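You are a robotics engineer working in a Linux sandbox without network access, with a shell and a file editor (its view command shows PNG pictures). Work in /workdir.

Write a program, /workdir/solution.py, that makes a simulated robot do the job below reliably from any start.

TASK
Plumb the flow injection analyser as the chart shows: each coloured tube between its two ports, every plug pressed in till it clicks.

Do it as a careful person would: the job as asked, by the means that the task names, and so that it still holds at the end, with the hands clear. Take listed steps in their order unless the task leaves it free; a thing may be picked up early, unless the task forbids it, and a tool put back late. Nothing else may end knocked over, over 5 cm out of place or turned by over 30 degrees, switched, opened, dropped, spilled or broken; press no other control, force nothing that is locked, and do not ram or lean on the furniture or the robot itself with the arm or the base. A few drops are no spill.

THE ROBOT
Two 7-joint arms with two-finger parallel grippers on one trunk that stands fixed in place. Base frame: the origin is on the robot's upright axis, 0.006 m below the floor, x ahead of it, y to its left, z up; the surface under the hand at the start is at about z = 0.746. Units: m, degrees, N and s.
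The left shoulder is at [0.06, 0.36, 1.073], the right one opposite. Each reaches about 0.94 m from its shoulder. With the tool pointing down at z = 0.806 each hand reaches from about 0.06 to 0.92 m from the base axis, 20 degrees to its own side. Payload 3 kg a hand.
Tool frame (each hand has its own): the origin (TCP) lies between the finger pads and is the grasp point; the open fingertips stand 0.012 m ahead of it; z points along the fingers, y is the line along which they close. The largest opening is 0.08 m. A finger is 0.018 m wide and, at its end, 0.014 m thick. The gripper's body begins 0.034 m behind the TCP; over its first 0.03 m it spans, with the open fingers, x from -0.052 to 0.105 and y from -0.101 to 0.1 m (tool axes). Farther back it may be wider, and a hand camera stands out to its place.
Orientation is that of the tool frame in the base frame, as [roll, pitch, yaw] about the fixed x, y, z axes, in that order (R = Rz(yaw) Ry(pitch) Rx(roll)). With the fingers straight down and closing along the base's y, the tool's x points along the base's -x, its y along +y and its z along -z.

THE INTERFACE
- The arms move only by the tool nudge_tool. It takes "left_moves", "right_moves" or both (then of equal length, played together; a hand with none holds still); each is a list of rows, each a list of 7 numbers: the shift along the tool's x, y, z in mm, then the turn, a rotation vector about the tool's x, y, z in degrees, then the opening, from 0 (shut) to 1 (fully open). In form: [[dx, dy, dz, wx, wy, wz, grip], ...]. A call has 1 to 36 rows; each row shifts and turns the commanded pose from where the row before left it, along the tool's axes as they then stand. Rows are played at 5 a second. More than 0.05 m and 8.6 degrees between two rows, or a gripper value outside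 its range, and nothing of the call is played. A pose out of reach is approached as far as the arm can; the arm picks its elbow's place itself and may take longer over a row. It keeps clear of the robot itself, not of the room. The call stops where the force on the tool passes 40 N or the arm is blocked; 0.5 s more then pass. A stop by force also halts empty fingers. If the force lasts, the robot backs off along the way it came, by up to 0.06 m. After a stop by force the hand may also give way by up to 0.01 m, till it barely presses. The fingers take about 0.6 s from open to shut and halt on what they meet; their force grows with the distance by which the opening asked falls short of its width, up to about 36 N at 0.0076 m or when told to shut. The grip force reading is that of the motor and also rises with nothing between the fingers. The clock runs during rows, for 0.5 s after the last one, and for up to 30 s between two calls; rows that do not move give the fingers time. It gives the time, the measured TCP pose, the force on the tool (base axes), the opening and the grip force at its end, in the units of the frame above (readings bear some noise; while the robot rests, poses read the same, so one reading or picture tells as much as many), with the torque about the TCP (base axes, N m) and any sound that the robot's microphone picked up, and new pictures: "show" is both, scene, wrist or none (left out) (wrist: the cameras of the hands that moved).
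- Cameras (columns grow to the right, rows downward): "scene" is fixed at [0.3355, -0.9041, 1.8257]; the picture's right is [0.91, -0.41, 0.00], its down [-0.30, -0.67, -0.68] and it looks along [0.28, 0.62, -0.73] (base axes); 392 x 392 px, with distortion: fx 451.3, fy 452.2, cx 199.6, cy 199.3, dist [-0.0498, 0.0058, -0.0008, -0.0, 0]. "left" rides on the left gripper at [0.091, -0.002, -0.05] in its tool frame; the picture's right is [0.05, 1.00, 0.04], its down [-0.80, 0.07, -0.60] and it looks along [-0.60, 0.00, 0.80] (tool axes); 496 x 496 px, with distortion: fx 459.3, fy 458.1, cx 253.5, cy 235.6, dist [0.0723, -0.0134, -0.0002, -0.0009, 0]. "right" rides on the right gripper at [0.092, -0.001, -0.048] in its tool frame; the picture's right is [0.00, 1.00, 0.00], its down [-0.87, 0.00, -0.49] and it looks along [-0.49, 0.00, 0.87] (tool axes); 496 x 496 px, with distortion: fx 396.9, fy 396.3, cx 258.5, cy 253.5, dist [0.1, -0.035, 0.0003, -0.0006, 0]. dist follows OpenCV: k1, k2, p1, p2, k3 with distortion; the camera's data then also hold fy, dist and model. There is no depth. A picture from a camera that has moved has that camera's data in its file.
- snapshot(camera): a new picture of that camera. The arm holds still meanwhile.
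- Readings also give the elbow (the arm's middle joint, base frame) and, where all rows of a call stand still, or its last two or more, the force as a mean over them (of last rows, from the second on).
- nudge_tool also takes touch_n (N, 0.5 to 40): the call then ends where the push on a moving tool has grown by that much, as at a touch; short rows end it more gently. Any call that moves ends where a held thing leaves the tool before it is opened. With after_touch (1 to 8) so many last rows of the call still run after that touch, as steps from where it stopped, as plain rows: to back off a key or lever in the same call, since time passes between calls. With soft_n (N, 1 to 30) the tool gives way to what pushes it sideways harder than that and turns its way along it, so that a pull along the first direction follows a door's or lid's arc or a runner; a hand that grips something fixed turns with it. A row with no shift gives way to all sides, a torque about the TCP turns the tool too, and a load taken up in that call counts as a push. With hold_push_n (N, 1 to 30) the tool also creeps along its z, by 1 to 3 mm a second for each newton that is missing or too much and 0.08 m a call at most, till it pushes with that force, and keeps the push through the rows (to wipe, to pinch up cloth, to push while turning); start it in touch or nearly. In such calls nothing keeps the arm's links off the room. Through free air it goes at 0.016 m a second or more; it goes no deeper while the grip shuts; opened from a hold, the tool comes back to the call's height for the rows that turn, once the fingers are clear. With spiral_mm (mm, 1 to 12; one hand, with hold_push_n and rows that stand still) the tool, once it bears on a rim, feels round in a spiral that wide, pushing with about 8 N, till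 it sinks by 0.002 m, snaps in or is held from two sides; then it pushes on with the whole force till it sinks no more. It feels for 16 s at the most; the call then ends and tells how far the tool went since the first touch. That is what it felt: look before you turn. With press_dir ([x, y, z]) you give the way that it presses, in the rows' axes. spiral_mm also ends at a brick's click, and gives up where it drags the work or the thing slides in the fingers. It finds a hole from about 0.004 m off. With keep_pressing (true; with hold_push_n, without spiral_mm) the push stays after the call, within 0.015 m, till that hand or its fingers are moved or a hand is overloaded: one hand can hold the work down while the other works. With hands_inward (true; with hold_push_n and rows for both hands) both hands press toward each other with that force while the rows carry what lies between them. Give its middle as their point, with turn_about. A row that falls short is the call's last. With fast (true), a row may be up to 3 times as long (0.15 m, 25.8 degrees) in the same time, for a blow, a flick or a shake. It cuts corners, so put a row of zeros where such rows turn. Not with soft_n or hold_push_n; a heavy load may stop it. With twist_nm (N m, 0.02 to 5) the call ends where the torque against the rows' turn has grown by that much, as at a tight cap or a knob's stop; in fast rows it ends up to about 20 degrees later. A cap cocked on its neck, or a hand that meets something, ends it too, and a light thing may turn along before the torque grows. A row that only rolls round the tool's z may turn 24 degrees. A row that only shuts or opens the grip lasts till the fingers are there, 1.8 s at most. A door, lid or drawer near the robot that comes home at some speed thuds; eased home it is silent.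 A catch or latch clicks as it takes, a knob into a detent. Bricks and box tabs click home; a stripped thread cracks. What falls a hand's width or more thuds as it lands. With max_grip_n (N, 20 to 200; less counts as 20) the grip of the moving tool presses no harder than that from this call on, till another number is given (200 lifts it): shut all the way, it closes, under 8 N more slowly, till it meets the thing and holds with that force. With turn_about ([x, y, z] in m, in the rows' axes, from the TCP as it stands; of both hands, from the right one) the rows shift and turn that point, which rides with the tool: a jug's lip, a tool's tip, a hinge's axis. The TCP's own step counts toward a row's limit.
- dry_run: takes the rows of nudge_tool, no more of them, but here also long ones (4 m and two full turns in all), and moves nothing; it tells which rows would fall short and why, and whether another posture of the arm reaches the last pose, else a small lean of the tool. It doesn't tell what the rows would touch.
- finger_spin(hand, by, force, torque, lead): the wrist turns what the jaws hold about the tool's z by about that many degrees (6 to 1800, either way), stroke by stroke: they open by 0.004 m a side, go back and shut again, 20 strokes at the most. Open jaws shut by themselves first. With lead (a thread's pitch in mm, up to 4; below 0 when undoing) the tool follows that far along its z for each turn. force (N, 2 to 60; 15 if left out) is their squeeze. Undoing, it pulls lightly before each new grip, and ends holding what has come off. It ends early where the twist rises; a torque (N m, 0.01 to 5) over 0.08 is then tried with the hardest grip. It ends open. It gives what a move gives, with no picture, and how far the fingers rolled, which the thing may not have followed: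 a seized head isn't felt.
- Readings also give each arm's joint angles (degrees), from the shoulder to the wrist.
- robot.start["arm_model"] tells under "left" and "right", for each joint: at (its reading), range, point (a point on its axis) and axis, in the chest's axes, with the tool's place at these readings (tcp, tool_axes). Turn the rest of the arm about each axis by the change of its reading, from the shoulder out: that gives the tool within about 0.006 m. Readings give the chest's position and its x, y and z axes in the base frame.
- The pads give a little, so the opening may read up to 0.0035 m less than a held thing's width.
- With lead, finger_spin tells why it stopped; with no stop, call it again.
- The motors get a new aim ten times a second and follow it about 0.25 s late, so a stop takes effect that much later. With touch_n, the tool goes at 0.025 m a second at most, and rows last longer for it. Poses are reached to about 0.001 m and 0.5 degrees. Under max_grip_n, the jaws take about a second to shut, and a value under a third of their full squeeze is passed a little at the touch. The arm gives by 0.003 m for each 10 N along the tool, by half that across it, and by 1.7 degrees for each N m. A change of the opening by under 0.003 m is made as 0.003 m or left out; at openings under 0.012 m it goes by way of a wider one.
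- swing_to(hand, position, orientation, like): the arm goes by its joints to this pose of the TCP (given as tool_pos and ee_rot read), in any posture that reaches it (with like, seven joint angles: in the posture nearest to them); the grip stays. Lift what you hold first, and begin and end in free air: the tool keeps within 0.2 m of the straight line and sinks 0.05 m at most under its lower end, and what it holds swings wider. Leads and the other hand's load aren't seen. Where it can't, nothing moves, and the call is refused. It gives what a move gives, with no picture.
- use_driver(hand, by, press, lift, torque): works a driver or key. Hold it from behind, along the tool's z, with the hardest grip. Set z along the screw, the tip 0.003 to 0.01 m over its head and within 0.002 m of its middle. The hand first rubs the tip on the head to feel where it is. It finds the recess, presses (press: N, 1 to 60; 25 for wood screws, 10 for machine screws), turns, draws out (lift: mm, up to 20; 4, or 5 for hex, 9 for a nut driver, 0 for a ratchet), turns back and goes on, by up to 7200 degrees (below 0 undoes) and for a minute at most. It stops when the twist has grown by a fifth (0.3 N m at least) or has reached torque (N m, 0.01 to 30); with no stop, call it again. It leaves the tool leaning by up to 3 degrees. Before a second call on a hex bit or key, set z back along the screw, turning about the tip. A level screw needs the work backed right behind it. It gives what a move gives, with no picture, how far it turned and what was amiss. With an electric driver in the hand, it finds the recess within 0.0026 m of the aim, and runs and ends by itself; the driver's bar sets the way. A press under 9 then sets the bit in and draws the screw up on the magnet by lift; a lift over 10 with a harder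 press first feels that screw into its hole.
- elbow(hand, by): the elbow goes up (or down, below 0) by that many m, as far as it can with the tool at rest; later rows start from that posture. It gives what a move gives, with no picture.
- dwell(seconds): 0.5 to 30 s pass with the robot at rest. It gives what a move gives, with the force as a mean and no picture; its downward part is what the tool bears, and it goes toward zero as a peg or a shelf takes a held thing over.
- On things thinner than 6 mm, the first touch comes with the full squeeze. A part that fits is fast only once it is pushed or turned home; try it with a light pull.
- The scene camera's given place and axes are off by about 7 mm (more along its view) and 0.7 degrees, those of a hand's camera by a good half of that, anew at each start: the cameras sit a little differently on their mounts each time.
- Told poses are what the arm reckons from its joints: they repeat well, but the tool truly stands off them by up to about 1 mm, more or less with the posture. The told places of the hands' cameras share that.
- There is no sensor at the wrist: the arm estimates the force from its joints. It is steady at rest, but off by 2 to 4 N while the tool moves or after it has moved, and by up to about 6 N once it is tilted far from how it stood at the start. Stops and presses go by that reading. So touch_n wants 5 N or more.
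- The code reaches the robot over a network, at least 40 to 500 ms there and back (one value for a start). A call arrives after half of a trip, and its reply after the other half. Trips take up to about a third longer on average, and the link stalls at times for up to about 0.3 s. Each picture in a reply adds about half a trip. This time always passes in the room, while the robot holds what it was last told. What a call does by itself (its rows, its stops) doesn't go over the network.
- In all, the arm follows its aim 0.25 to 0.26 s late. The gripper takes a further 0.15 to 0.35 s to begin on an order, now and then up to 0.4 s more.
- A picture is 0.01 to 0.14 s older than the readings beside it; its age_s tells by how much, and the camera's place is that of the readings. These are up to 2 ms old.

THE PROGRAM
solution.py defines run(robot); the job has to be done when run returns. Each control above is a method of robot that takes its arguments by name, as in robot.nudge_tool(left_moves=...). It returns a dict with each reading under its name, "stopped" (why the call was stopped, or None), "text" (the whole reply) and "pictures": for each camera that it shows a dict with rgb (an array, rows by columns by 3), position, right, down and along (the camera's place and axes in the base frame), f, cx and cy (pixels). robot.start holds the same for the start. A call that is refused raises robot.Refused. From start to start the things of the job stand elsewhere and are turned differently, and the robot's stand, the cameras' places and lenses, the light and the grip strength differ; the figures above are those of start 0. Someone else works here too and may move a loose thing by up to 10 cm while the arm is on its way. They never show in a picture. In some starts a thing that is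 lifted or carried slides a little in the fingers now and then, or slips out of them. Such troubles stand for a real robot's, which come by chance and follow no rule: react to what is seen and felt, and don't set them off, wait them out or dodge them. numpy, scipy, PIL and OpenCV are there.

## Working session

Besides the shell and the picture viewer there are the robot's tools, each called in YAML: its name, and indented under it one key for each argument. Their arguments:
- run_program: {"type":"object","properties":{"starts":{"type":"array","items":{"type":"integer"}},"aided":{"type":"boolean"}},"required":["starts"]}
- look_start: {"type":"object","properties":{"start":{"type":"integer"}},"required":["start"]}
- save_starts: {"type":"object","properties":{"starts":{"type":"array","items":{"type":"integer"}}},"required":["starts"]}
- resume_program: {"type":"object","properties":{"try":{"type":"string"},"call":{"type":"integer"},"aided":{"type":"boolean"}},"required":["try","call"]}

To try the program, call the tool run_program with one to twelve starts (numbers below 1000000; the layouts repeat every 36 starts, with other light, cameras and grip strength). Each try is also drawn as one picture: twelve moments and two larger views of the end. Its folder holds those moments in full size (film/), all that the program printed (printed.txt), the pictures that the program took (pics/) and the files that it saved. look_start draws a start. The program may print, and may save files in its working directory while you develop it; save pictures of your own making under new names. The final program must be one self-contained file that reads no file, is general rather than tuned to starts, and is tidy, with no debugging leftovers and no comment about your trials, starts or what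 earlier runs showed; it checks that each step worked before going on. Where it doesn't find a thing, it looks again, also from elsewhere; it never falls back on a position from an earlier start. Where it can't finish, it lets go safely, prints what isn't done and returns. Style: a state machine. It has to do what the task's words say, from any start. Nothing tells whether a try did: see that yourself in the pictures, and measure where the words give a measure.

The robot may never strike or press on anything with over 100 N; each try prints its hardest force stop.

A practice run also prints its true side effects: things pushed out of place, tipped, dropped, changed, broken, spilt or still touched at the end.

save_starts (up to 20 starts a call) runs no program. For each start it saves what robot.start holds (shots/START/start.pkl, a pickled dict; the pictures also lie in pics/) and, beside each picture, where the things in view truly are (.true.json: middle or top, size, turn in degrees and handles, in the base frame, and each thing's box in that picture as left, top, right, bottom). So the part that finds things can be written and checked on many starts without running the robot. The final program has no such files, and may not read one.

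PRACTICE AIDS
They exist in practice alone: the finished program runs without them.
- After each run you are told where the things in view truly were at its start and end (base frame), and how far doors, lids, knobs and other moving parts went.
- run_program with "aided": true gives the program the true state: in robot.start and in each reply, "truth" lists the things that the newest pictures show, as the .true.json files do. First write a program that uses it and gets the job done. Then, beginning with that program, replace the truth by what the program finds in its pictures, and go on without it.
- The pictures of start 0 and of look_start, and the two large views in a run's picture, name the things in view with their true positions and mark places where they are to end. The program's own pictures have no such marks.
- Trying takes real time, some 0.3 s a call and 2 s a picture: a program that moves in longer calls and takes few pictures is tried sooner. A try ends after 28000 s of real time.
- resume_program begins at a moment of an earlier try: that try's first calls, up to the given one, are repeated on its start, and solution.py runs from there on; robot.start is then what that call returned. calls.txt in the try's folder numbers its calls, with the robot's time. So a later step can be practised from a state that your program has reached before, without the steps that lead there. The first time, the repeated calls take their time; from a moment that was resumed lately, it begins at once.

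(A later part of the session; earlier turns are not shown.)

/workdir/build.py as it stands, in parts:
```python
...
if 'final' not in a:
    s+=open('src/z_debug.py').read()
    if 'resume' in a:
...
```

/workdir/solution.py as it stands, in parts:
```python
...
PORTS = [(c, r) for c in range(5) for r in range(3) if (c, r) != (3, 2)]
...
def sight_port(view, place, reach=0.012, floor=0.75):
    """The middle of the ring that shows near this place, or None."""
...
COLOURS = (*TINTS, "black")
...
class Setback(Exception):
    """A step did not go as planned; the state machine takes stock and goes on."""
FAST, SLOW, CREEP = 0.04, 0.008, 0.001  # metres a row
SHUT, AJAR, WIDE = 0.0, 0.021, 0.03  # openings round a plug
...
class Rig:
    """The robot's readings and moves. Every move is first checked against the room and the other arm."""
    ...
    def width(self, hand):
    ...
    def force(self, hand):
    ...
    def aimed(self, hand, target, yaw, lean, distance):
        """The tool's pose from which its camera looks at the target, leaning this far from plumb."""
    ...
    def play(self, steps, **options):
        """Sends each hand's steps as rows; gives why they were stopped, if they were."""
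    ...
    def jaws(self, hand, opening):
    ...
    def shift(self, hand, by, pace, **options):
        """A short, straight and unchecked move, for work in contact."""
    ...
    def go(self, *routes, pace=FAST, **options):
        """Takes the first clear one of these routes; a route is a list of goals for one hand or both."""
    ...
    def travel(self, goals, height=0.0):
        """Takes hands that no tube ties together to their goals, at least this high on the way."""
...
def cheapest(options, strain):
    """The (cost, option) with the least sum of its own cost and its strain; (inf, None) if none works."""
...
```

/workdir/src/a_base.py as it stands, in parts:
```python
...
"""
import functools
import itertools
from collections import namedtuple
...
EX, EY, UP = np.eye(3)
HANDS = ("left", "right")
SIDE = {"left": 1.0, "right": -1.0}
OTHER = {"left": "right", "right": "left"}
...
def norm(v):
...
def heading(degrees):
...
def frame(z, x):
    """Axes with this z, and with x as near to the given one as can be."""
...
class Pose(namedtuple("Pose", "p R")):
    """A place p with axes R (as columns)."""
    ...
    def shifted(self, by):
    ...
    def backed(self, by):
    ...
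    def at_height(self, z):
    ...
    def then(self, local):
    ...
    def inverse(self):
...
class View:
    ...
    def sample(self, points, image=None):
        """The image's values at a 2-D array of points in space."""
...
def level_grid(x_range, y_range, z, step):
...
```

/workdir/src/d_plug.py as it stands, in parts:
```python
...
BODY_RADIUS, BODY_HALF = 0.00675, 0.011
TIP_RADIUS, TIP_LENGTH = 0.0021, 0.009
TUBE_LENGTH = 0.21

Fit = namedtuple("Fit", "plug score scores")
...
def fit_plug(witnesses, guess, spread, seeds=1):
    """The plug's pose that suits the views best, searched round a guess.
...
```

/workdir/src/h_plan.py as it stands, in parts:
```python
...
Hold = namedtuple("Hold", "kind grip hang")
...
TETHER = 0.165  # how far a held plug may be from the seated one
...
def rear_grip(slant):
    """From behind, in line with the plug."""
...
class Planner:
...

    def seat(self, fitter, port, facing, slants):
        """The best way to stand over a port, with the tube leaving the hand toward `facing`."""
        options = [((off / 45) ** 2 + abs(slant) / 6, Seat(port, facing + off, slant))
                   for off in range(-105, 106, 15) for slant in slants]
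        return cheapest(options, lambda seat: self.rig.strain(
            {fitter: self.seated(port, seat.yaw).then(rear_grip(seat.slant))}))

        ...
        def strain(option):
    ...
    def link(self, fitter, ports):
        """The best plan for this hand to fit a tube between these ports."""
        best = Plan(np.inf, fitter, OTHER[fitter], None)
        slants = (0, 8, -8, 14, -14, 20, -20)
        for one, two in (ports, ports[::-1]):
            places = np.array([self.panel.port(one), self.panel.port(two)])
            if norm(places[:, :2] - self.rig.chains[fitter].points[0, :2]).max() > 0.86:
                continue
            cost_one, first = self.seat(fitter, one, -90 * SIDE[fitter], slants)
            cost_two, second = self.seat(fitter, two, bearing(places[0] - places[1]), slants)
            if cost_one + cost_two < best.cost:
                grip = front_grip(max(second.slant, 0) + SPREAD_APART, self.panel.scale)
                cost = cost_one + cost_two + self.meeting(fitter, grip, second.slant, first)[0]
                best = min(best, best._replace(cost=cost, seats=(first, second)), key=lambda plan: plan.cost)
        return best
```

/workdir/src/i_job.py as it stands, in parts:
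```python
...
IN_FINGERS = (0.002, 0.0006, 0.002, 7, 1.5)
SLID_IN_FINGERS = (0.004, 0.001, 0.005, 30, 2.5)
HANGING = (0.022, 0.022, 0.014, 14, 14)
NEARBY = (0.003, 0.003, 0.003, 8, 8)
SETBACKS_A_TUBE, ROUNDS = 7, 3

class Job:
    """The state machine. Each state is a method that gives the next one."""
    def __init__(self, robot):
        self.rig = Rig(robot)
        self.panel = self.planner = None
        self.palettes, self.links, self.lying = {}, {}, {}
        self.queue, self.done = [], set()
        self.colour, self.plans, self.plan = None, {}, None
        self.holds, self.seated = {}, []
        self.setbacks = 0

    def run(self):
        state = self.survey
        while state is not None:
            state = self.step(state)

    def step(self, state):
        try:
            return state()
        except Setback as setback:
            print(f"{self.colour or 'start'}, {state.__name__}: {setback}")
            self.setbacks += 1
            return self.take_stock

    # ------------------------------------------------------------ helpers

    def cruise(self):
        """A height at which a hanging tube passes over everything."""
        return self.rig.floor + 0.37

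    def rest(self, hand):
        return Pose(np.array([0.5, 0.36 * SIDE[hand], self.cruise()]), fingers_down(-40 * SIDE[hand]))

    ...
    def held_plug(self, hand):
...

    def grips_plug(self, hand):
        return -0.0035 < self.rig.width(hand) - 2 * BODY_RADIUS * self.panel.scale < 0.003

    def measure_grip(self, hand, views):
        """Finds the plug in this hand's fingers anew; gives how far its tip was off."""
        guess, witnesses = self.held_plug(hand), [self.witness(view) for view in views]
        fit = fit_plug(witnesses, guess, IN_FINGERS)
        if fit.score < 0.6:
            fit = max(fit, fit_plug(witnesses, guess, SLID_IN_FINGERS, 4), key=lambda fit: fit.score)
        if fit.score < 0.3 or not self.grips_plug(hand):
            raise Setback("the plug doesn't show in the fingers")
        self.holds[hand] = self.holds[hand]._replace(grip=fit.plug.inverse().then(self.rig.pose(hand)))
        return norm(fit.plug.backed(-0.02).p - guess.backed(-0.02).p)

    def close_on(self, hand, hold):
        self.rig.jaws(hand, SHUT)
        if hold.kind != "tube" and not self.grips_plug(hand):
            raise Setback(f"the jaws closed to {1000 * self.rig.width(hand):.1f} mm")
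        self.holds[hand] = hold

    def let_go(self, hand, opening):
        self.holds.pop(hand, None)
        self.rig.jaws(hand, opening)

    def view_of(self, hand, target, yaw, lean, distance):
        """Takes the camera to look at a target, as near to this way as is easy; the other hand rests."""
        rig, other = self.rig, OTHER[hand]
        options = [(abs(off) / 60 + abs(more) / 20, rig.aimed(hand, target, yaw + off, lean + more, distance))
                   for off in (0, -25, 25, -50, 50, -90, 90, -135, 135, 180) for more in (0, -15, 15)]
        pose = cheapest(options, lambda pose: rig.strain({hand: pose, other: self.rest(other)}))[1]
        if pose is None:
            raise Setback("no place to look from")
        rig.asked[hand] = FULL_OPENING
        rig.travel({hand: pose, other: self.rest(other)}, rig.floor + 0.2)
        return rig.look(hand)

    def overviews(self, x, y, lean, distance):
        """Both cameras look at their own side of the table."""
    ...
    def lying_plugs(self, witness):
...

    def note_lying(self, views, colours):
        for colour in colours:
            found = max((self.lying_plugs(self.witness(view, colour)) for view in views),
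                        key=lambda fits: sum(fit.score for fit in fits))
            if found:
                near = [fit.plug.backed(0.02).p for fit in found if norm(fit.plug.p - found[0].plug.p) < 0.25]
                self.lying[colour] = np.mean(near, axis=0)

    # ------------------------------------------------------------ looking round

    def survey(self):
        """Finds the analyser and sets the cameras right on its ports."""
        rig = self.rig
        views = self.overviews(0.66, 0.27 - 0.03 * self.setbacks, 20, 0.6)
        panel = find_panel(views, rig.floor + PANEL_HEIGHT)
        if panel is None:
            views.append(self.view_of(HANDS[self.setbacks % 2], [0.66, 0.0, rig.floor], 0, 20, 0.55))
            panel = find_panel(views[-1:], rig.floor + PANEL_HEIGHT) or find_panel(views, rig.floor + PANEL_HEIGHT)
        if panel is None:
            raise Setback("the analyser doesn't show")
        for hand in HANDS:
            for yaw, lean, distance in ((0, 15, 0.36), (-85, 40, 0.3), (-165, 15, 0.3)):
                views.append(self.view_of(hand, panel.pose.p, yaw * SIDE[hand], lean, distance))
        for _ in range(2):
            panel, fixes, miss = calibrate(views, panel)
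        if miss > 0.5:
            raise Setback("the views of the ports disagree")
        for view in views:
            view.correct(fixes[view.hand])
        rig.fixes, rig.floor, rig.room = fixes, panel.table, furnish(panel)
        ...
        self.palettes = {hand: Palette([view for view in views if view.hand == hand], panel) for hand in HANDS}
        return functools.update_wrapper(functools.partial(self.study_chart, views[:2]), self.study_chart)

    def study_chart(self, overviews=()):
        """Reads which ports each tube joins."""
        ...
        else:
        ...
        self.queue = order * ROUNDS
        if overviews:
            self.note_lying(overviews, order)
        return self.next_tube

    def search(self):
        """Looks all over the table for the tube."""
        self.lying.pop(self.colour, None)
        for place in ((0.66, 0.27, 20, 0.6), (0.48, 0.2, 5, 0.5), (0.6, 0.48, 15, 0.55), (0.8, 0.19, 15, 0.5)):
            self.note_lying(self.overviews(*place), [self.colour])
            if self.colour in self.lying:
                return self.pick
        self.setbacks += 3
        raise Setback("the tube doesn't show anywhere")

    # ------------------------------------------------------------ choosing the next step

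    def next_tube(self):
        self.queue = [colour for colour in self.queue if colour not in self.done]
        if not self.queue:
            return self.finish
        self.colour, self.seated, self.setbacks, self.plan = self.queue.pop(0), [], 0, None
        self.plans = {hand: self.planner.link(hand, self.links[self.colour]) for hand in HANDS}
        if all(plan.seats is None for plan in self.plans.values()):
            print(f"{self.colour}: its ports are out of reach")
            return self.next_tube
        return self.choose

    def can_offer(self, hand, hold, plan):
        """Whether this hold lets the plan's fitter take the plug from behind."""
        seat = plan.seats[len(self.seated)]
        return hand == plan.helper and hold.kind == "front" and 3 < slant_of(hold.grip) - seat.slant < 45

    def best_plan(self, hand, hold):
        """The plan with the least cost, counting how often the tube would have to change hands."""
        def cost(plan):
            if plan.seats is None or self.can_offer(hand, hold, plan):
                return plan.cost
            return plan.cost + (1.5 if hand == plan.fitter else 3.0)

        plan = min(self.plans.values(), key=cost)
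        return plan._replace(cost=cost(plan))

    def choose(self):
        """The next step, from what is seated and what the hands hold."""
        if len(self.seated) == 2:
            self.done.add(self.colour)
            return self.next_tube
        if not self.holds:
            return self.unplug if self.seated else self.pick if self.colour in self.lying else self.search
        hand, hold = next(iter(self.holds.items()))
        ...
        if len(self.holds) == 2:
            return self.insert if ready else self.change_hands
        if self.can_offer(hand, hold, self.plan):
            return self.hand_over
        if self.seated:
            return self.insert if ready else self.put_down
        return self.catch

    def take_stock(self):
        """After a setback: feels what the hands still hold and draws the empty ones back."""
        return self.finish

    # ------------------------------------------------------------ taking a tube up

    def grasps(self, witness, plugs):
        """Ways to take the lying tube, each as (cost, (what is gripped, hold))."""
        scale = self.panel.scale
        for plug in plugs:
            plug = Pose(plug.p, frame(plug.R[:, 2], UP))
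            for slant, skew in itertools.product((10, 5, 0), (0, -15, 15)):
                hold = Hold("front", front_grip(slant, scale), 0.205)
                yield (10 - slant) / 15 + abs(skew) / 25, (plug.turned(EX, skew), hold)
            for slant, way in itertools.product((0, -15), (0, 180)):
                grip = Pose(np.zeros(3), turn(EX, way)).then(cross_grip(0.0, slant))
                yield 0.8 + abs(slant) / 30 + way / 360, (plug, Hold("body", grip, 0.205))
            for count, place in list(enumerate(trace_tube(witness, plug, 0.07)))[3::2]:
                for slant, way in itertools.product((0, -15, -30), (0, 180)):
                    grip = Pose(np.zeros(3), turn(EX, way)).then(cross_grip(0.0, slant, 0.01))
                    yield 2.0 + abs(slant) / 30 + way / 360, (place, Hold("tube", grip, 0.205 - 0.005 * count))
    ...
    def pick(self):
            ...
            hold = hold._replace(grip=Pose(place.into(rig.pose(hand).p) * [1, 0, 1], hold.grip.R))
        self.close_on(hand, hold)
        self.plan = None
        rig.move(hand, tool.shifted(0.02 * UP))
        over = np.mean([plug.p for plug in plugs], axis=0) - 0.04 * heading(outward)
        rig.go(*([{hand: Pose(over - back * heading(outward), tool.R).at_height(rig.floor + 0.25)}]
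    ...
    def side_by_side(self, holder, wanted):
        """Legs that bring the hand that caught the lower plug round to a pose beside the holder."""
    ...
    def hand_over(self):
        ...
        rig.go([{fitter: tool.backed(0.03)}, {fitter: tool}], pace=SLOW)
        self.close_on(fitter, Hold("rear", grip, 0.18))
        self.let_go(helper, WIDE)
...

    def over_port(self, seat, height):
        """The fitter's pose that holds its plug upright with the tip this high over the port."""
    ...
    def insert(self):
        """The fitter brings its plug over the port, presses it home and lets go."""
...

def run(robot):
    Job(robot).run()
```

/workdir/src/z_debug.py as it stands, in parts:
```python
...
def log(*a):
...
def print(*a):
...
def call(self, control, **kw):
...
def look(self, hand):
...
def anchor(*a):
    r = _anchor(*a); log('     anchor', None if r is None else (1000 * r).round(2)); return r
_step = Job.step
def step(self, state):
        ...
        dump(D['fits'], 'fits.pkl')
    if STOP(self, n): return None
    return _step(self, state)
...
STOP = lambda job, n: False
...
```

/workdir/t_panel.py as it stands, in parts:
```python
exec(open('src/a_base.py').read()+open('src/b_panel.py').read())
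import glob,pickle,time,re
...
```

```bash
cd /workdir && mkdir -p old && mv src/e?.py src/xlib.py old/ && cp src/i_job.py old/i_job_1.py && python - <<'E'
import re
s=open('src/i_job.py').read()
def rep(a,b,cnt=1):
    global s
    assert s.count(a)>=1,a
    s=s.replace(a,b) if cnt==0 else s.replace(a,b,cnt)
def between(a,b,new):
    global s
    i=s.index(a);j=s.index(b,i);s=s[:i]+new+s[j:]

rep("SETBACKS_A_TUBE, ROUNDS = 7, 3","SETBACKS_A_TUBE, ROUNDS, TRIES_A_PORT = 8, 4, 4\nFULL_PUSH = 31.0  # newtons")
between("        self.queue, self.done = [], set()","    def run(self):",'''        self.queue, self.progress = [], {}
        self.colour, self.plans, self.plan = None, {}, None
        self.holds, self.seated = {}, []
        self.setbacks, self.misses = [], 0

''')
between("    def run(self):","    # ------------------------------------------------------------ helpers",'''    def run(self):
        state = self.survey
        while state is not None:
            state = self.step(state)

    def step(self, state):
        try:
            return state()
        except Setback as setback:
            print(f"{self.colour or 'analyser'}, {state.__name__}: {setback}")
            self.setbacks.append(state.__name__)
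            return self.take_stock if len(self.setbacks) < 2 * SETBACKS_A_TUBE else self.finish

''')
between("    def grips_plug(self","    def measure_grip",'''    def grips(self, hand, hold):
        """Whether the jaws stand as they should with this hold."""
        if hold.kind == "tube":
            return 0.0006 < self.rig.width(hand) < 0.005
        return -0.0035 < self.rig.width(hand) - 2 * BODY_RADIUS * self.panel.scale < 0.002

''')
between("    def measure_grip","    def let_go",'''    def measure_grip(self, hand, views):
        """Finds the plug in this hand's fingers anew."""
        guess, witnesses = self.held_plug(hand), [self.witness(view) for view in views]
        fit = fit_plug(witnesses, guess, IN_FINGERS)
        if fit.score < 0.6:
            fit = max(fit, fit_plug(witnesses, guess, SLID_IN_FINGERS, 4), key=lambda fit: fit.score)
        if fit.score < 0.3 or not self.grips(hand, self.holds[hand]):
            raise Setback("the plug doesn't show in the fingers")
        self.holds[hand] = self.holds[hand]._replace(grip=fit.plug.inverse().then(self.rig.pose(hand)))

    def close_on(self, hand, hold):
        self.rig.jaws(hand, SHUT)
        if not self.grips(hand, hold):
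            raise Setback(f"the jaws closed to {1000 * self.rig.width(hand):.1f} mm")
        self.holds[hand] = hold

''')
rep("    def view_of(self",'''    def withdraw(self, hand):
        """Opens a hand and draws it back from whatever it is near, if there is room for that."""
        rig = self.rig
        self.let_go(hand, max(rig.asked[hand], WIDE))
        pose = rig.pose(hand)
        if pose.p[2] < rig.floor + 0.15 or norm(pose.p - rig.pose(OTHER[hand]).p) < 0.25:
            with contextlib.suppress(Setback):
                rig.go(*([{hand: pose.backed(back).shifted([0, aside * SIDE[hand], up])}] for back, aside, up in
                         ((0.08, 0, 0), (0.05, 0.03, 0), (0, 0, 0.08), (0.03, 0, 0), (0, 0.06, 0.03))), pace=0.015)

    def view_of(self''')
rep("0.27 - 0.03 * self.setbacks","0.27 - 0.03 * (len(self.setbacks) % 4)")
rep("HANDS[self.setbacks % 2]","HANDS[len(self.setbacks) % 2]")
rep("return functools.update_wrapper(functools.partial(self.study_chart, views[:2]), self.study_chart)","return self.study_chart")
rep("def study_chart(self, overviews=()):","def study_chart(self):")
rep('''        if overviews:
            self.note_lying(overviews, order)
''','')
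between("    def note_lying(self","    # ------------------------------------------------------------ looking round",'''    def note_lying(self, views):
        """Notes where the tubes that are still to be fitted lie in these views."""
        for colour in self.unfinished():
            found = max((self.lying_plugs(self.witness(view, colour)) for view in views),
                        key=lambda fits: sum(fit.score for fit in fits))
            if found:
                near = [fit.plug.backed(0.02).p for fit in found if norm(fit.plug.p - found[0].plug.p) < 0.25]
                self.lying[colour] = np.mean(near, axis=0)

    def unfinished(self):
        return [colour for colour in COLOURS if len(self.progress.get(colour, (None, []))[1]) < 2]

''')
between("    def search(self):","    def can_offer",'''    def search(self):
        """Looks all over the table for the tube."""
        places = [(0.66, 0.27, 20, 0.6), (0.48, 0.2, 5, 0.5), (0.6, 0.48, 15, 0.55), (0.8, 0.22, 15, 0.5)]
        for place in np.roll(places, -len(self.setbacks), axis=0):
            self.note_lying(self.overviews(*place))
            if self.colour in self.lying:
                return self.pick
        raise Setback("the tube doesn't show anywhere")

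    def inspect(self):
        """Looks whether a port that had its plug stands empty again."""
        self.colour = None
        views = [self.view_of(hand, self.panel.pose.p, 0, lean, 0.42) for hand, lean in zip(HANDS, (5, 30))]
        empty = [port for port in PORTS
                 if any(sight_port(view, self.panel.port(port), 0.003, 0.85) is not None for view in views)]
        for _, seated in self.progress.values():
            seated[:] = [seat for seat in seated if seat.port not in empty]
        return self.next_tube if set(self.unfinished()) & set(self.queue) else self.finish

    # ------------------------------------------------------------ choosing the next step

    def next_tube(self):
        if self.colour is not None:
            self.progress[self.colour] = (self.plan, self.seated)
        self.setbacks = []
        waiting = [colour for colour in self.queue if colour in self.unfinished()]
        if not waiting:
            return self.inspect
        self.colour = waiting[0]
        self.queue.remove(self.colour)
        self.plan, self.seated = self.progress.get(self.colour, (None, []))
        self.plans = {hand: self.planner.link(hand, self.links[self.colour]) for hand in HANDS}
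        if all(plan.seats is None for plan in self.plans.values()):
            print(f"{self.colour}: its ports are out of reach")
            return self.next_tube
        return self.choose

''')
between("        if len(self.seated) == 2:\n","        if not self.holds:",'''        if len(self.seated) == 2:
            return self.next_tube
        if len(self.setbacks) >= SETBACKS_A_TUBE:
            return self.put_down if self.holds else self.next_tube
''')
rep("return self.insert if ready else self.change_hands","return self.bring_first if ready else self.change_hands")
rep("return self.insert if ready else self.put_down","return self.bring_second if ready else self.put_down")
between("    def take_stock(self):","    # ------------------------------------------------------------ taking a tube up",'''    def take_stock(self):
        """After a setback: feels what the hands still hold. A step that failed twice gets a fresh grip."""
        rig = self.rig
        rig.call("dwell", seconds=1.0)
        for hand in HANDS:
            if hand not in self.holds or not self.grips(hand, self.holds[hand]):
                self.withdraw(hand)
        if not self.links:
            return self.survey if self.panel is None else self.study_chart
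        if self.colour is None:
            return self.inspect
        lowest = min((rig.pose(hand).p[2] for hand in self.holds), default=np.inf)
        if lowest < self.panel.z + 0.12 and not self.seated:
            with contextlib.suppress(Setback):
                rig.go([{hand: rig.pose(hand).shifted(0.12 * UP) for hand in HANDS}], pace=0.015)
        if self.holds and self.setbacks.count(self.setbacks[-1]) % 2 == 0:
            return self.change_hands if len(self.holds) == 2 else self.put_down
        return self.choose

''')
between("        if self.seated:\n            rig.travel({fitter: plug.then(grip).backed(0.13)})","        self.close_on(fitter, Hold(\"rear\"",'''        if self.seated:
            rig.travel({fitter: plug.then(grip).backed(0.13)})
            rig.move(helper, offering, pace=0.02)
        else:
            rig.travel({fitter: plug.then(grip).backed(0.13), helper: offering}, self.cruise())
        views = []
        for backs, pace in (((0.06, 0.028), 0.02), ((0.024, 0.0), SLOW)):
            views.insert(0, rig.look(fitter))
            self.measure_grip(helper, views)
            held = self.held_plug(helper)
            plug = Pose(held.p, frame(held.R[:, 2], plug.R[:, 0]))
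            rig.go([{fitter: plug.then(grip).backed(back)} for back in backs], pace=pace)
''')
between("    def over_port(self, seat, height):","def run(robot):",'''    def seat(self):
        return self.plan.seats[len(self.seated)]

    def over_port(self, height):
        """The fitter's pose that holds its plug upright with the tip this high over its port."""
        seat, lift = self.seat(), (height + TIP_LENGTH * self.panel.scale) * UP
        return self.planner.seated(seat.port, seat.yaw).shifted(lift).then(self.holds[self.plan.fitter].grip)

    def bring_first(self):
        """Both hands carry the tube to its first port."""
        rig, plan = self.rig, self.plan
        first, second = plan.seats
        meeting = self.planner.meeting(plan.fitter, self.holds[plan.helper].grip, second.slant, first)[1]
        if meeting is None:
            raise Setback("the helper has no place to wait")
        low = {plan.fitter: self.over_port(HOVER), plan.helper: meeting[1]}
        high = {hand: pose.shifted(0.12 * UP) for hand, pose in low.items()}
        rig.go([*self.side_by_side(plan.fitter, low), high])
        rig.go([low], pace=0.015)
        return self.line_up

    def bring_second(self):
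        """The fitter carries the free plug to its port, and the helper goes to watch."""
        rig, plan = self.rig, self.plan
        port, low = self.panel.port(self.seat().port), self.over_port(HOVER)
        span = norm(port - self.panel.port(self.seated[0].port))
        high = low.at_height(port[2] + np.clip(np.sqrt(max(TETHER ** 2 - span ** 2, 0)), 0.07, 0.135))
        options = [(abs(off + 20) / 40 + abs(lean - 58) / 20 + (distance - 0.24) * 15,
                    rig.aimed(plan.helper, port + 0.03 * UP, SIDE[plan.fitter] * (90 + off), lean, distance))
                   for off in (-40, -20, 0, 20) for lean in (48, 58, 66) for distance in (0.24, 0.28, 0.33)]
        watching = cheapest(options, lambda pose: max(rig.strain({plan.fitter: tool, plan.helper: pose})
                                                      for tool in (low, high)))[1]
        if watching is None:
            raise Setback("the helper has no place to watch from")
        aside = watching.shifted([0, -0.08 * SIDE[plan.fitter], 0.03])
        rig.go([{plan.fitter: high, plan.helper: aside}], [{plan.helper: aside}, {plan.fitter: high}],
               [{plan.helper: aside.shifted([0, -0.1 * SIDE[plan.fitter], 0])}, {plan.fitter: high}], pace=0.03)
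        rig.go([{plan.fitter: low, plan.helper: watching}], pace=0.015)
        return self.line_up

    def line_up(self):
        """Both cameras see the plug and the ports together; the plug is set upright over its port."""
        rig, plan = self.rig, self.plan
        ports = sorted(PORTS, key=lambda port: norm(self.panel.port(port) - self.panel.port(self.seat().port)))
        views = [rig.look(plan.fitter), rig.look(plan.helper)]
        for view in views:
            anchor(view, self.panel, ports)
        self.measure_grip(plan.fitter, views)
        for height in (0.007, 0.004, 0.0015):
            rig.move(plan.fitter, self.over_port(height), pace=0.004)
        return self.press

    def press(self):
        """Feeds the tip into the bore and presses till it clicks; after a miss it feels for the bore."""
        rig, hand = self.rig, self.plan.fitter
        mouth, clicks = self.over_port(0.0).p, rig.clicks
        rig.shift(hand, mouth - 0.006 * UP - rig.pose(hand).p, CREEP, touch_n=6)
        if self.misses % 2:
            down = -UP @ rig.pose(hand).R
            rig.play({hand: [np.zeros(6)] * 3}, hold_push_n=10, spiral_mm=3, press_dir=down.tolist())
            mouth[:2] = rig.pose(hand).p[:2]
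        aim = rig.pose(hand).p[2]
        for _ in range(12):
            push, off = rig.force(hand)[2], mouth - rig.pose(hand).p
            if rig.clicks > clicks or push > (FULL_PUSH if off[2] > 0.0012 else 12.0):
                break
            step = 0.003 if push < 24 else 0.002
            stopped = rig.shift(hand, off * [1, 1, 0] - step * UP, 0.002)
            aim = rig.pose(hand).p[2] if stopped else aim - step
        rig.shift(hand, (rig.pose(hand).p[2] - aim) * UP, 0.004)
        return self.release if rig.clicks > clicks else self.draw_back

    def draw_back(self):
        """No click came: the plug is lifted off its port for another try."""
        rig, hand = self.rig, self.plan.fitter
        rig.shift(hand, 0.025 * UP, 0.003)
        self.misses = (self.misses + 1) % TRIES_A_PORT
        if not self.misses:
            raise Setback("the plug doesn't go in")
        rig.move(hand, self.over_port(0.008))
        return self.line_up

    def release(self):
        rig, hand = self.rig, self.plan.fitter
        self.seated.append(self.seat())
        self.misses = 0
        self.let_go(hand, AJAR)
        rig.go(*([{hand: rig.pose(hand).shifted(lift * UP)}] for lift in (0.13, 0.08, 0.04)), pace=0.02)
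        return self.choose

    # ------------------------------------------------------------ going back a step, and the end

    def unplug(self):
        """The tube's other end is loose, so the seated plug is drawn out to begin anew with it in hand."""
        rig, hand = self.rig, self.plan.fitter
        port = self.seated[0].port
        witness = self.witness(self.view_of(hand, self.panel.port(port), 0, 5, 0.3))
        yaws = range(0, 360, 15)
        rays = np.array([[radius * heading(yaw) + (0.03 + radius) * UP for radius in (0.012, 0.016, 0.02)]
                         for yaw in yaws])
        tube = witness.view.sample(self.panel.port(port) + rays, witness.image)[..., 0].mean(1)
        seat = min((self.planner.seat(hand, port, yaws[tube.argmax()] + way) for way in (0, 180)),
                   key=lambda pair: pair[0])[1] or self.seated[0]
        grip = rear_grip(seat.slant)
        tool = self.planner.seated(port, seat.yaw).then(grip)
        rig.asked[hand] = 0.026
        rig.travel({hand: tool.shifted(0.1 * UP)}, rig.floor + 0.2)
        rig.move(hand, tool.shifted(0.02 * UP))
        rig.move(hand, tool, pace=0.004, touch_n=12)
        self.close_on(hand, Hold("rear", grip, 0.18))
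        self.seated.clear()
        rig.shift(hand, 0.03 * UP, 0.003)
        rig.move(hand, tool.shifted(0.12 * UP), pace=0.015)
        return self.choose

    def put_down(self):
        """Lays the held end down: on a free part of the table, or close by if the other end is seated."""
        rig = self.rig
        if len(self.holds) == 2:
            return self.change_hands
        hand, = self.holds
        if self.seated:
            with contextlib.suppress(Setback):
                rig.go(*([{hand: rig.pose(hand).at_height(self.panel.z + height)}] for height in (0.04, 0.06, 0.09)),
                       pace=SLOW)
        else:
            taken = np.array([*self.lying.values(), *map(self.panel.port, PORTS)])
            spots = level_grid((0.36, 0.47), (0.12, 0.45), rig.floor + 0.04, 0.05).reshape(-1, 3) * [1, SIDE[hand], 1]
            spot = Pose(spots[cdist(spots, taken).min(1).argmax()], self.rest(hand).R)
            rig.travel({hand: spot.shifted([0, -0.12 * SIDE[hand], 0.23]), OTHER[hand]: self.rest(OTHER[hand])},
                       self.cruise())
            rig.move(hand, spot, pace=0.015)
            self.lying[self.colour] = spot.p - [0, 0.04 * SIDE[hand], 0.035]
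        self.withdraw(hand)
        return self.choose

    def finish(self):
        """Takes the hands clear and tells what is left undone."""
        for hand in HANDS:
            with contextlib.suppress(Setback):
                self.withdraw(hand)
        with contextlib.suppress(Setback):
            self.rig.travel({hand: self.rest(hand) for hand in HANDS}, self.rig.floor + 0.25)
        missing = self.unfinished()
        print("not plumbed: " + ", ".join(missing) if missing else "all tubes are plumbed")


''')
rep('''        self.close_on(hand, hold)
        self.plan = None
''','''        self.close_on(hand, hold)
        self.plan = None
        del self.lying[self.colour]
''')
rep("NEARBY = (0.003","HOVER = 0.012  # the tip's height over the port while it is looked at\nNEARBY = (0.003")
open('src/i_job.py','w').write(s)

s=open('src/a_base.py').read(); rep("import functools\n","import contextlib\nimport functools\n"); open('src/a_base.py','w').write(s)
s=open('src/h_plan.py').read()
rep("def seat(self, fitter, port, facing, slants):","def seat(self, fitter, port, facing):")
rep("for slant in slants]","for slant in (0, 8, -8, 14, -14, 20, -20)]")
rep("        slants = (0, 8, -8, 14, -14, 20, -20)\n","")
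rep(", slants)",")",0)
open('src/h_plan.py','w').write(s)
s=open('src/d_plug.py').read(); rep("TUBE_LENGTH = 0.21\n",""); open('src/d_plug.py','w').write(s)
s=open('src/z_debug.py').read()
rep("_step = Job.step",'''_move = Rig.move
def move(self, hand, pose, *a, **k):
    _move(self, hand, pose, *a, **k); log('     off', (1000 * (self.pose(hand).p - pose.p)).round(1), 'tip', (1000 * (self.pose(hand).backed(-.03).p - pose.backed(-.03).p)).round(1))
Rig.move = move
_step = Job.step''')
rep("    if STOP(self, n): return None","    if n == 'press': log('     mouth', self.over_port(0.0).p)\n    if STOP(self, n): return None")
open('src/z_debug.py','w').write(s)
E
python build.py "STOP=lambda j,n: time.time()-T0>4500"; python -m pyflakes solution.py 2>/dev/null | head
```

```text
1663 lines
```

run_program:
  starts: [0,3,7,15,20,22]
  aided: true

```text
start 0: the program ran to its end; ended at 1593 s after 928 calls; force stops 2, the hardest at 40 N; side effects: none; picture: runs/011_start0/film.png
truly, at the start (base frame, m): blue tube middle [0.691, -0.354, 0.749]; blue luer plug middle [0.749, -0.358, 0.753], turned -92.0 degrees; blue luer plug middle [0.747, -0.406, 0.753], turned -92.0 degrees; yellow tube middle [0.58, -0.353, 0.749]; yellow luer plug middle [0.63, -0.316, 0.753], turned -57.0 degrees; yellow luer plug middle [0.656, -0.356, 0.753], turned -57.0 degrees; red tube middle [0.84, 0.169, 0.749]; red luer plug middle [0.885, 0.226, 0.753], turned -59.0 degrees; red luer plug middle [0.911, 0.185, 0.753], turned -59.0 degrees; green tube middle [0.481, 0.158, 0.749]; green luer plug middle [0.525, 0.216, 0.753], turned -57.0 degrees; green luer plug middle [0.551, 0.175, 0.753], turned -57.0 degrees; orange tube middle [0.488, -0.363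, 0.749]; orange luer plug middle [0.559, -0.379, 0.753], turned -123.0 degrees; orange luer plug middle [0.533, -0.42, 0.753], turned -123.0 degrees; purple tube middle [0.797, 0.292, 0.749]
truly, at the end (base frame, m): blue tube middle [0.761, 0.034, 0.846]; blue luer plug middle [0.762, 0.075, 0.8], turned -45.0 degrees; blue luer plug middle [0.738, 0.011, 0.801], turned 36.0 degrees; yellow tube middle [0.715, 0.046, 0.844]; yellow luer plug middle [0.716, 0.092, 0.801], turned -21.0 degrees; yellow luer plug middle [0.692, 0.028, 0.8], turned 33.0 degrees; red tube middle [0.657, 0.037, 0.833]; red luer plug middle [0.67, 0.109, 0.801], turned 57.0 degrees; red luer plug middle [0.669, -0.037, 0.8], turned 138.0 degrees; green tube middle [0.683, 0.002, 0.847]; green luer plug middle [0.647, 0.044, 0.8], turned 157.0 degrees; green luer plug middle [0.715, -0.053, 0.8], turned 171.0 degrees; orange tube middle [0.402, -0.38, 0.761]; orange luer plug middle [0.342, -0.378, 0.755], turned 110.0 degrees; orange luer plug middle [0.411, -0.348, 0.753], turned -70.0 degrees; purple tube middle [0.679, -0.135, 0.846]
orange, bring_second: no clear way
orange, bring_second: no clear way
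orange, catch: no clear way
orange, catch: no clear way
orange, pick: the jaws closed to 0.0 mm
orange, pick: the jaws closed to 0.0 mm
orange, pick: the jaws closed to 0.0 mm
orange, pick: the jaws closed to 0.0 mm
purple, draw_back: the plug doesn't go in
black, draw_back: the plug doesn't go in
orange, catch: no clear way
orange, catch: no clear way
orange, pick: no clear way
orange, pick: no clear way
orange, pick: no clear way
orange, pick: the jaws closed to 0.0 mm
orange, pick: the jaws closed to 0.0 mm
orange, pick: no clear way
orange, put_down: no clear way
orange, put_down: no clear way
orange, put_down: no clear way
orange, put_down: no clear way
orange, put_down: no clear way
orange, put_down: no clear way
orange, put_down: no clear way
orange, put_down: no clear way
not plumbed: orange

start 3: the program ran to its end; ended at 1536 s after 962 calls; force stops 3, the hardest at 40 N; side effects: none; picture: runs/011_start3/film.png
truly, at the start (base frame, m): blue tube middle [0.648, -0.345, 0.738]; blue luer plug middle [0.719, -0.338, 0.741], turned -105.0 degrees; blue luer plug middle [0.707, -0.385, 0.741], turned -105.0 degrees; yellow tube middle [0.437, -0.234, 0.738]; yellow luer plug middle [0.48, -0.177, 0.741], turned -57.0 degrees; yellow luer plug middle [0.506, -0.217, 0.741], turned -57.0 degrees; red tube middle [0.747, 0.168, 0.738]; red luer plug middle [0.809, 0.203, 0.741], turned -80.0 degrees; red luer plug middle [0.817, 0.155, 0.741], turned -80.0 degrees; green tube middle [0.545, 0.19, 0.738]; green luer plug middle [0.6, 0.237, 0.741], turned -69.0 degrees; green luer plug middle [0.617, 0.192, 0.741], turned -69.0 degrees; orange tube middle [0.494, -0.312, 0.738]; orange luer plug middle [0.565, -0.31, 0.741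], turned -108.0 degrees; orange luer plug middle [0.55, -0.356, 0.741], turned -108.0 degrees; purple tube middle [0.75, 0.312, 0.738]
truly, at the end (base frame, m): blue tube middle [0.709, -0.008, 0.807]; blue luer plug middle [0.736, 0.041, 0.787], turned -16.0 degrees; yellow tube middle [0.706, 0.009, 0.827]; yellow luer plug middle [0.697, -0.029, 0.787], turned 20.0 degrees; yellow luer plug middle [0.69, 0.036, 0.787], turned 156.0 degrees; red luer plug middle [0.643, 0.03, 0.787], turned 161.0 degrees; orange tube middle [0.353, -0.389, 0.749]; orange luer plug middle [0.383, -0.382, 0.742], turned 166.0 degrees; orange luer plug middle [0.334, -0.427, 0.741], turned -80.0 degrees; black tube middle [0.618, 0.312, 0.738]; black luer plug middle [0.689, 0.321, 0.741], turned -103.0 degrees; black luer plug middle [0.678, 0.274, 0.741], turned -103.0 degrees
o clear way
orange, catch: no clear way
orange, pick: no clear way
orange, pick: no clear way
orange, search: no clear way
purple, unplug: no clear way
purple, unplug: no clear way
purple, unplug: no clear way
purple, unplug: no clear way
purple, unplug: no clear way
purple, unplug: no clear way
purple, unplug: no clear way
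purple, unplug: no clear way
black, pick: no clear way
black, search: no clear way
black, search: no clear way
black, search: no clear way
black, search: no clear way
black, search: no clear way
black, search: no clear way
black, search: no clear way
orange, search: no clear way
orange, search: no clear way
orange, search: no clear way
orange, search: no clear way
orange, search: no clear way
orange, search: no clear way
orange, search: no clear way
orange, search: no clear way
purple, unplug: no clear way
purple, unplug: no clear way
purple, unplug: no clear way
purple, unplug: no clear way
purple, unplug: no clear way
purple, unplug: no clear way
purple, unplug: no clear way
purple, unplug: no clear way
black, search: no clear way
black, search: no clear way
black, search: no clear way
black, search: no clear way
black, search: no clear way
black, search: no clear way
black, search: no clear way
black, search: no clear way
orange, search: no clear way
orange, search: no clear way
orange, search: no clear way
orange, search: no clear way
orange, search: no clear way
orange, search: no clear way
orange, search: no clear way
orange, search: no clear way
purple, unplug: no clear way
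purple, unplug: no clear way
purple, unplug: no clear way
purple, unplug: no clear way
purple, unplug: no clear way
purple, unplug: no clear way
purple, unplug: no clear way
purple, unplug: no clear way
black, search: no clear way
black, search: no clear way
black, search: no clear way
black, search: no clear way
black, search: no clear way
black, search: no clear way
black, search: no clear way
black, search: no clear way
analyser, inspect: no clear way
analyser, inspect: no clear way
analyser, inspect: no clear way
analyser, inspect: no clear way
analyser, inspect: no clear way
analyser, inspect: no clear way
analyser, inspect: no clear way
analyser, inspect: no clear way
analyser, inspect: no clear way
analyser, inspect: no clear way
analyser, inspect: no clear way
analyser, inspect: no clear way
analyser, inspect: no clear way
analyser, inspect: no clear way
analyser, inspect: no clear way
analyser, inspect: no clear way
not plumbed: orange, purple, black

start 7: the program ran to its end; ended at 1910 s after 1008 calls; force stops 0; side effects: fi purple a is still touched; fi purple b is still touched; picture: runs/011_start7/film.png
truly, at the start (base frame, m): blue tube middle [0.685, -0.273, 0.746]; blue luer plug middle [0.741, -0.289, 0.75], turned -105.0 degrees; blue luer plug middle [0.729, -0.335, 0.75], turned -105.0 degrees; yellow tube middle [0.586, -0.238, 0.746]; yellow luer plug middle [0.656, -0.221, 0.75], turned -96.0 degrees; yellow luer plug middle [0.651, -0.269, 0.75], turned -96.0 degrees; red tube middle [0.74, 0.288, 0.746]; red luer plug middle [0.807, 0.315, 0.75], turned -88.0 degrees; red luer plug middle [0.809, 0.267, 0.75], turned -88.0 degrees; green tube middle [0.592, 0.281, 0.752]; green luer plug middle [0.661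, 0.299, 0.75], turned -96.0 degrees; green luer plug middle [0.656, 0.252, 0.75], turned -96.0 degrees; orange tube middle [0.575, -0.322, 0.746]; orange luer plug middle [0.647, -0.322, 0.75], turned -110.0 degrees; orange luer plug middle [0.63, -0.367, 0.75], turned -110.0 degrees; purple tube middle [0.743, 0.363, 0.746]
truly, at the end (base frame, m): blue tube middle [0.693, 0.084, 0.817]; blue luer plug middle [0.71, 0.079, 0.797], turned 90.0 degrees; yellow tube middle [0.641, 0.057, 0.814]; yellow luer plug middle [0.635, 0.115, 0.797], turned 59.0 degrees; yellow luer plug middle [0.668, 0.056, 0.796], turned 26.0 degrees; red tube middle [0.642, 0.048, 0.828]; red luer plug middle [0.7, -0.003, 0.796], turned 4.0 degrees; red luer plug middle [0.593, 0.091, 0.797], turned 152.0 degrees; green tube middle [0.716, 0.021, 0.806]; green luer plug middle [0.718, 0.022, 0.795], turned -108.0 degrees; green luer plug middle [0.631, 0.041, 0.799], turned -149.0 degrees; orange tube middle [0.735, -0.049, 0.811]; orange luer plug middle [0.658, -0.027, 0.798], turned 38.0 degrees; orange luer plug middle [0.742, -0.054, 0.797], turned 95.0 degrees; purple tube middle [0.669, -0.017, 0.891]; purple luer plug middle [0.693, 0.052, 0.913], turned -87.0 degrees
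blue, hand_over: no clear way
blue, hand_over: no clear way
green, draw_back: the plug doesn't go in
green, line_up: no clear way
green, bring_first: no clear way
green, bring_first: no clear way
green, bring_second: an arm fell short
orange, draw_back: the plug doesn't go in
orange, draw_back: the plug doesn't go in
orange, unplug: the jaws closed to 0.0 mm
orange, unplug: the jaws closed to 0.0 mm
orange, unplug: the jaws closed to 0.0 mm
orange, unplug: the jaws closed to 0.0 mm
orange, unplug: the jaws closed to 0.0 mm
orange, unplug: the jaws closed to 0.0 mm
purple, hand_over: no clear way
purple, hand_over: no clear way
purple, draw_back: the plug doesn't go in

start 15: the program ran to its end; ended at 2199 s after 1025 calls; force stops 0; side effects: fi orange a is still touched; fi black tube is still touched; picture: runs/011_start15/film.png
truly, at the start (base frame, m): blue tube middle [0.84, -0.225, 0.734]; blue luer plug middle [0.902, -0.19, 0.738], turned -80.0 degrees; blue luer plug middle [0.91, -0.237, 0.738], turned -80.0 degrees; yellow tube middle [0.487, -0.26, 0.734]; yellow luer plug middle [0.557, -0.245, 0.738], turned -98.0 degrees; yellow luer plug middle [0.55, -0.293, 0.738], turned -98.0 degrees; red tube middle [0.686, 0.222, 0.734]; red luer plug middle [0.74, 0.269, 0.738], turned -69.0 degrees; red luer plug middle [0.757, 0.224, 0.738], turned -69.0 degrees; green tube middle [0.552, 0.236, 0.734]; green luer plug middle [0.623, 0.228, 0.738], turned -116.0 degrees; green luer plug middle [0.602, 0.185, 0.738], turned -116.0 degrees; orange tube middle [0.553, -0.392, 0.734]; orange luer plug middle [0.623, -0.379, 0.738], turned -99.0 degrees; orange luer plug middle [0.615, -0.426, 0.738], turned -99.0 degrees; purple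 tube middle [0.773, 0.352, 0.734]
truly, at the end (base frame, m): blue tube middle [0.658, 0.105, 0.826]; blue luer plug middle [0.657, 0.11, 0.783], turned 50.0 degrees; blue luer plug middle [0.662, 0.045, 0.783], turned 179.0 degrees; yellow tube middle [0.597, 0.049, 0.805]; yellow luer plug middle [0.616, 0.042, 0.783], turned 19.0 degrees; red tube middle [0.592, 0.039, 0.807]; red luer plug middle [0.564, 0.103, 0.783], turned 162.0 degrees; red luer plug middle [0.62, -0.023, 0.783], turned 169.0 degrees; orange tube middle [0.654, -0.073, 0.794]; orange luer plug middle [0.669, -0.082, 0.791], turned -133.0 degrees; orange luer plug middle [0.571, -0.099, 0.783], turned 112.0 degrees; purple tube middle [0.642, -0.156, 0.785]; purple luer plug middle [0.625, -0.087, 0.783], turned -38.0 degrees; purple luer plug middle [0.622, -0.209, 0.741], turned -6.0 degrees; black tube middle [0.618, -0.121, 0.808]; black luer plug middle [0.63, -0.152, 0.783], turned 162.0 degrees
green, line_up: no clear way
green, bring_first: no clear way
green, bring_first: no clear way
green, draw_back: the plug doesn't go in
green, line_up: no clear way
green, bring_second: no clear way
green, bring_second: no clear way
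green, unplug: no clear way
orange, bring_first: no clear way
orange, bring_first: no clear way
orange, bring_first: no clear way
orange, bring_first: no clear way
orange, bring_first: no clear way
orange, bring_first: no clear way
orange, catch: no plug hangs from the hand
orange, catch: no plug hangs from the hand
purple, pick: no clear way
purple, search: no clear way
purple, search: no clear way
purple, search: no clear way
purple, pick: no clear way
purple, catch: no clear way
purple, catch: no clear way
purple, bring_second: no clear way
black, pick: no clear way
black, pick: no clear way
black, pick: no clear way
black, pick: no clear way
black, pick: no clear way
green, catch: no clear way
green, catch: no clear way
green, pick: the jaws closed to 0.0 mm
green, pick: no clear way
green, pick: no clear way
green, pick: no clear way
green, pick: no clear way
green, pick: no clear way
orange, draw_back: the plug doesn't go in

start 20: the program ran to its end; ended at 2390 s after 1313 calls; force stops 0; side effects: fi green b is still touched; picture: runs/011_start20/film.png
truly, at the start (base frame, m): blue tube middle [0.759, -0.408, 0.751]; blue luer plug middle [0.827, -0.384, 0.754], turned -90.0 degrees; blue luer plug middle [0.828, -0.432, 0.754], turned -90.0 degrees; yellow tube middle [0.565, -0.372, 0.751]; yellow luer plug middle [0.635, -0.389, 0.754], turned -123.0 degrees; yellow luer plug middle [0.609, -0.429, 0.754], turned -123.0 degrees; red tube middle [0.767, 0.123, 0.751]; red luer plug middle [0.838, 0.136, 0.754], turned -99.0 degrees; red luer plug middle [0.831, 0.089, 0.754], turned -99.0 degrees; green tube middle [0.563, 0.093, 0.751]; green luer plug middle [0.606, 0.151, 0.754], turned -57.0 degrees; green luer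 plug middle [0.633, 0.11, 0.754], turned -57.0 degrees; orange tube middle [0.573, -0.566, 0.751]; orange luer plug middle [0.626, -0.517, 0.754], turned -67.0 degrees; orange luer plug middle [0.644, -0.562, 0.754], turned -67.0 degrees; purple tube middle [0.722, 0.302, 0.751]
truly, at the end (base frame, m): blue tube middle [0.772, -0.017, 0.847]; blue luer plug middle [0.759, -0.064, 0.801], turned -78.0 degrees; yellow tube middle [0.708, -0.063, 0.833]; yellow luer plug middle [0.71, 0.003, 0.801], turned 37.0 degrees; yellow luer plug middle [0.711, -0.064, 0.802], turned 34.0 degrees; red tube middle [0.701, -0.064, 0.841]; red luer plug middle [0.662, 0.002, 0.801], turned 52.0 degrees; red luer plug middle [0.712, -0.132, 0.802], turned -148.0 degrees; green tube middle [0.428, -0.039, 1.079]; green luer plug middle [0.425, -0.027, 0.986], turned -123.0 degrees; green luer plug middle [0.454, -0.056, 1.125], turned -117.0 degrees; orange tube middle [0.465, -0.139, 0.758]; orange luer plug middle [0.448, -0.154, 0.758], turned -36.0 degrees; orange luer plug middle [0.452, -0.105, 0.756], turned -100.0 degrees; purple tube middle [0.45, -0.407, 0.764]; purple luer plug middle [0.476, -0.418, 0.754], turned 172.0 degrees
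arm near the robot's body); the commanded pose is now the measured one
green, put_down: stopped in row 19 (right hand): the arm was blocked (arm near the robot's body); the commanded pose is now the measured one
orange, line_up: no clear way
orange, bring_second: the helper has no place to watch from
orange, bring_second: the helper has no place to watch from
orange, catch: no clear way
orange, catch: no clear way
orange, catch: no plug hangs from the hand
orange, catch: no plug hangs from the hand
orange, pick: the jaws closed to 0.0 mm
purple, draw_back: no clear way
purple, bring_second: an arm fell short
purple, bring_second: stopped in row 8 (left hand): the arm was blocked (arm near the other arm); the commanded pose is now the measured one
purple, catch: no clear way
purple, catch: no clear way
purple, catch: no plug hangs from the hand
purple, catch: no plug hangs from the hand
purple, pick: no clear way
black, hand_over: no clear way
black, bring_second: no clear way
black, bring_second: no clear way
black, unplug: no clear way
black, unplug: no clear way
black, unplug: no clear way
black, unplug: no clear way
black, unplug: no clear way
green, catch: no clear way
green, catch: no clear way
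green, pick: no clear way
green, catch: no clear way
green, catch: no clear way
green, pick: no clear way
green, pick: no clear way
green, catch: no clear way
orange, pick: no clear way
orange, catch: no plug hangs from the hand
orange, catch: no plug hangs from the hand
orange, catch: no plug hangs from the hand
orange, catch: no plug hangs from the hand
orange, catch: no plug hangs from the hand
orange, catch: no plug hangs from the hand
orange, catch: no plug hangs from the hand
purple, catch: no plug hangs from the hand
purple, catch: no plug hangs from the hand
purple, catch: no plug hangs from the hand
purple, catch: no plug hangs from the hand
purple, catch: no plug hangs from the hand
purple, catch: no plug hangs from the hand
purple, catch: no plug hangs from the hand
purple, catch: no plug hangs from the hand
black, catch: no clear way
black, bring_second: no clear way
black, bring_second: no clear way
black, unplug: no clear way
black, unplug: no clear way
black, unplug: no clear way
black, unplug: no clear way
black, unplug: no clear way
green, pick: no clear way
green, catch: no clear way
green, catch: no clear way
green, put_down: refused: row 18 steps farther than a row can; nothing moved
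green, catch: no clear way
green, hand_over: no clear way

start 22: the program ran to its end; ended at 770 s after 401 calls; force stops 0; side effects: none; picture: runs/011_start22/film.png
truly, at the start (base frame, m): blue tube middle [0.801, -0.319, 0.735]; blue luer plug middle [0.845, -0.261, 0.739], turned -56.0 degrees; blue luer plug middle [0.871, -0.301, 0.739], turned -56.0 degrees; yellow tube middle [0.682, -0.293, 0.735]; yellow luer plug middle [0.736, -0.244, 0.739], turned -68.0 degrees; yellow luer plug middle [0.754, -0.289, 0.739], turned -68.0 degrees; red tube middle [0.854, 0.296, 0.735]; red luer plug middle [0.926, 0.292, 0.739], turned -113.0 degrees; red luer plug middle [0.907, 0.248, 0.739], turned -113.0 degrees; green tube middle [0.571, 0.219, 0.735]; green luer plug middle [0.623, 0.269, 0.739], turned -66.0 degrees; green luer plug middle [0.643, 0.226, 0.739], turned -66.0 degrees; orange tube middle [0.751, -0.442, 0.735]; orange luer plug middle [0.805, -0.394, 0.739], turned -68.0 degrees; orange luer plug middle [0.823, -0.439, 0.739], turned -68.0 degrees; purple tube middle [0.856, 0.41, 0.735]
truly, at the end (base frame, m): blue tube middle [0.814, 0.072, 0.831]; blue luer plug middle [0.793, 0.117, 0.786], turned 34.0 degrees; blue luer plug middle [0.797, 0.05, 0.786], turned 98.0 degrees; yellow tube middle [0.747, 0.059, 0.834]; yellow luer plug middle [0.744, 0.115, 0.787], turned -17.0 degrees; yellow luer plug middle [0.749, 0.047, 0.786], turned 119.0 degrees; red tube middle [0.645, 0.05, 0.769]; red luer plug middle [0.624, -0.036, 0.739], turned -153.0 degrees; red luer plug middle [0.629, 0.097, 0.742], turned 127.0 degrees; green tube middle [0.571, 0.219, 0.735]; green luer plug middle [0.623, 0.269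, 0.739], turned -66.0 degrees; green luer plug middle [0.643, 0.226, 0.739], turned -66.0 degrees; orange tube middle [0.751, -0.442, 0.735]; orange luer plug middle [0.805, -0.394, 0.739], turned -68.0 degrees; orange luer plug middle [0.823, -0.439, 0.739], turned -68.0 degrees; purple tube middle [0.856, 0.41, 0.735]
yellow, change_hands: stopped in row 8 (left hand): the held thing left the tool; the commanded pose is now the measured one
yellow, draw_back: the plug doesn't go in
red, line_up: no clear way
red, bring_first: no clear way
red, bring_first: no clear way
red, change_hands: no clear way
red, bring_first: no clear way
red, bring_first: no clear way
red, change_hands: no clear way
red, change_hands: no clear way
red, change_hands: no clear way
red, change_hands: no clear way
red, change_hands: no clear way
red, change_hands: no clear way
red, change_hands: no clear way
red, change_hands: no clear way
red, change_hands: no clear way
red, change_hands: no clear way
not plumbed: red, orange, green, purple, black
```

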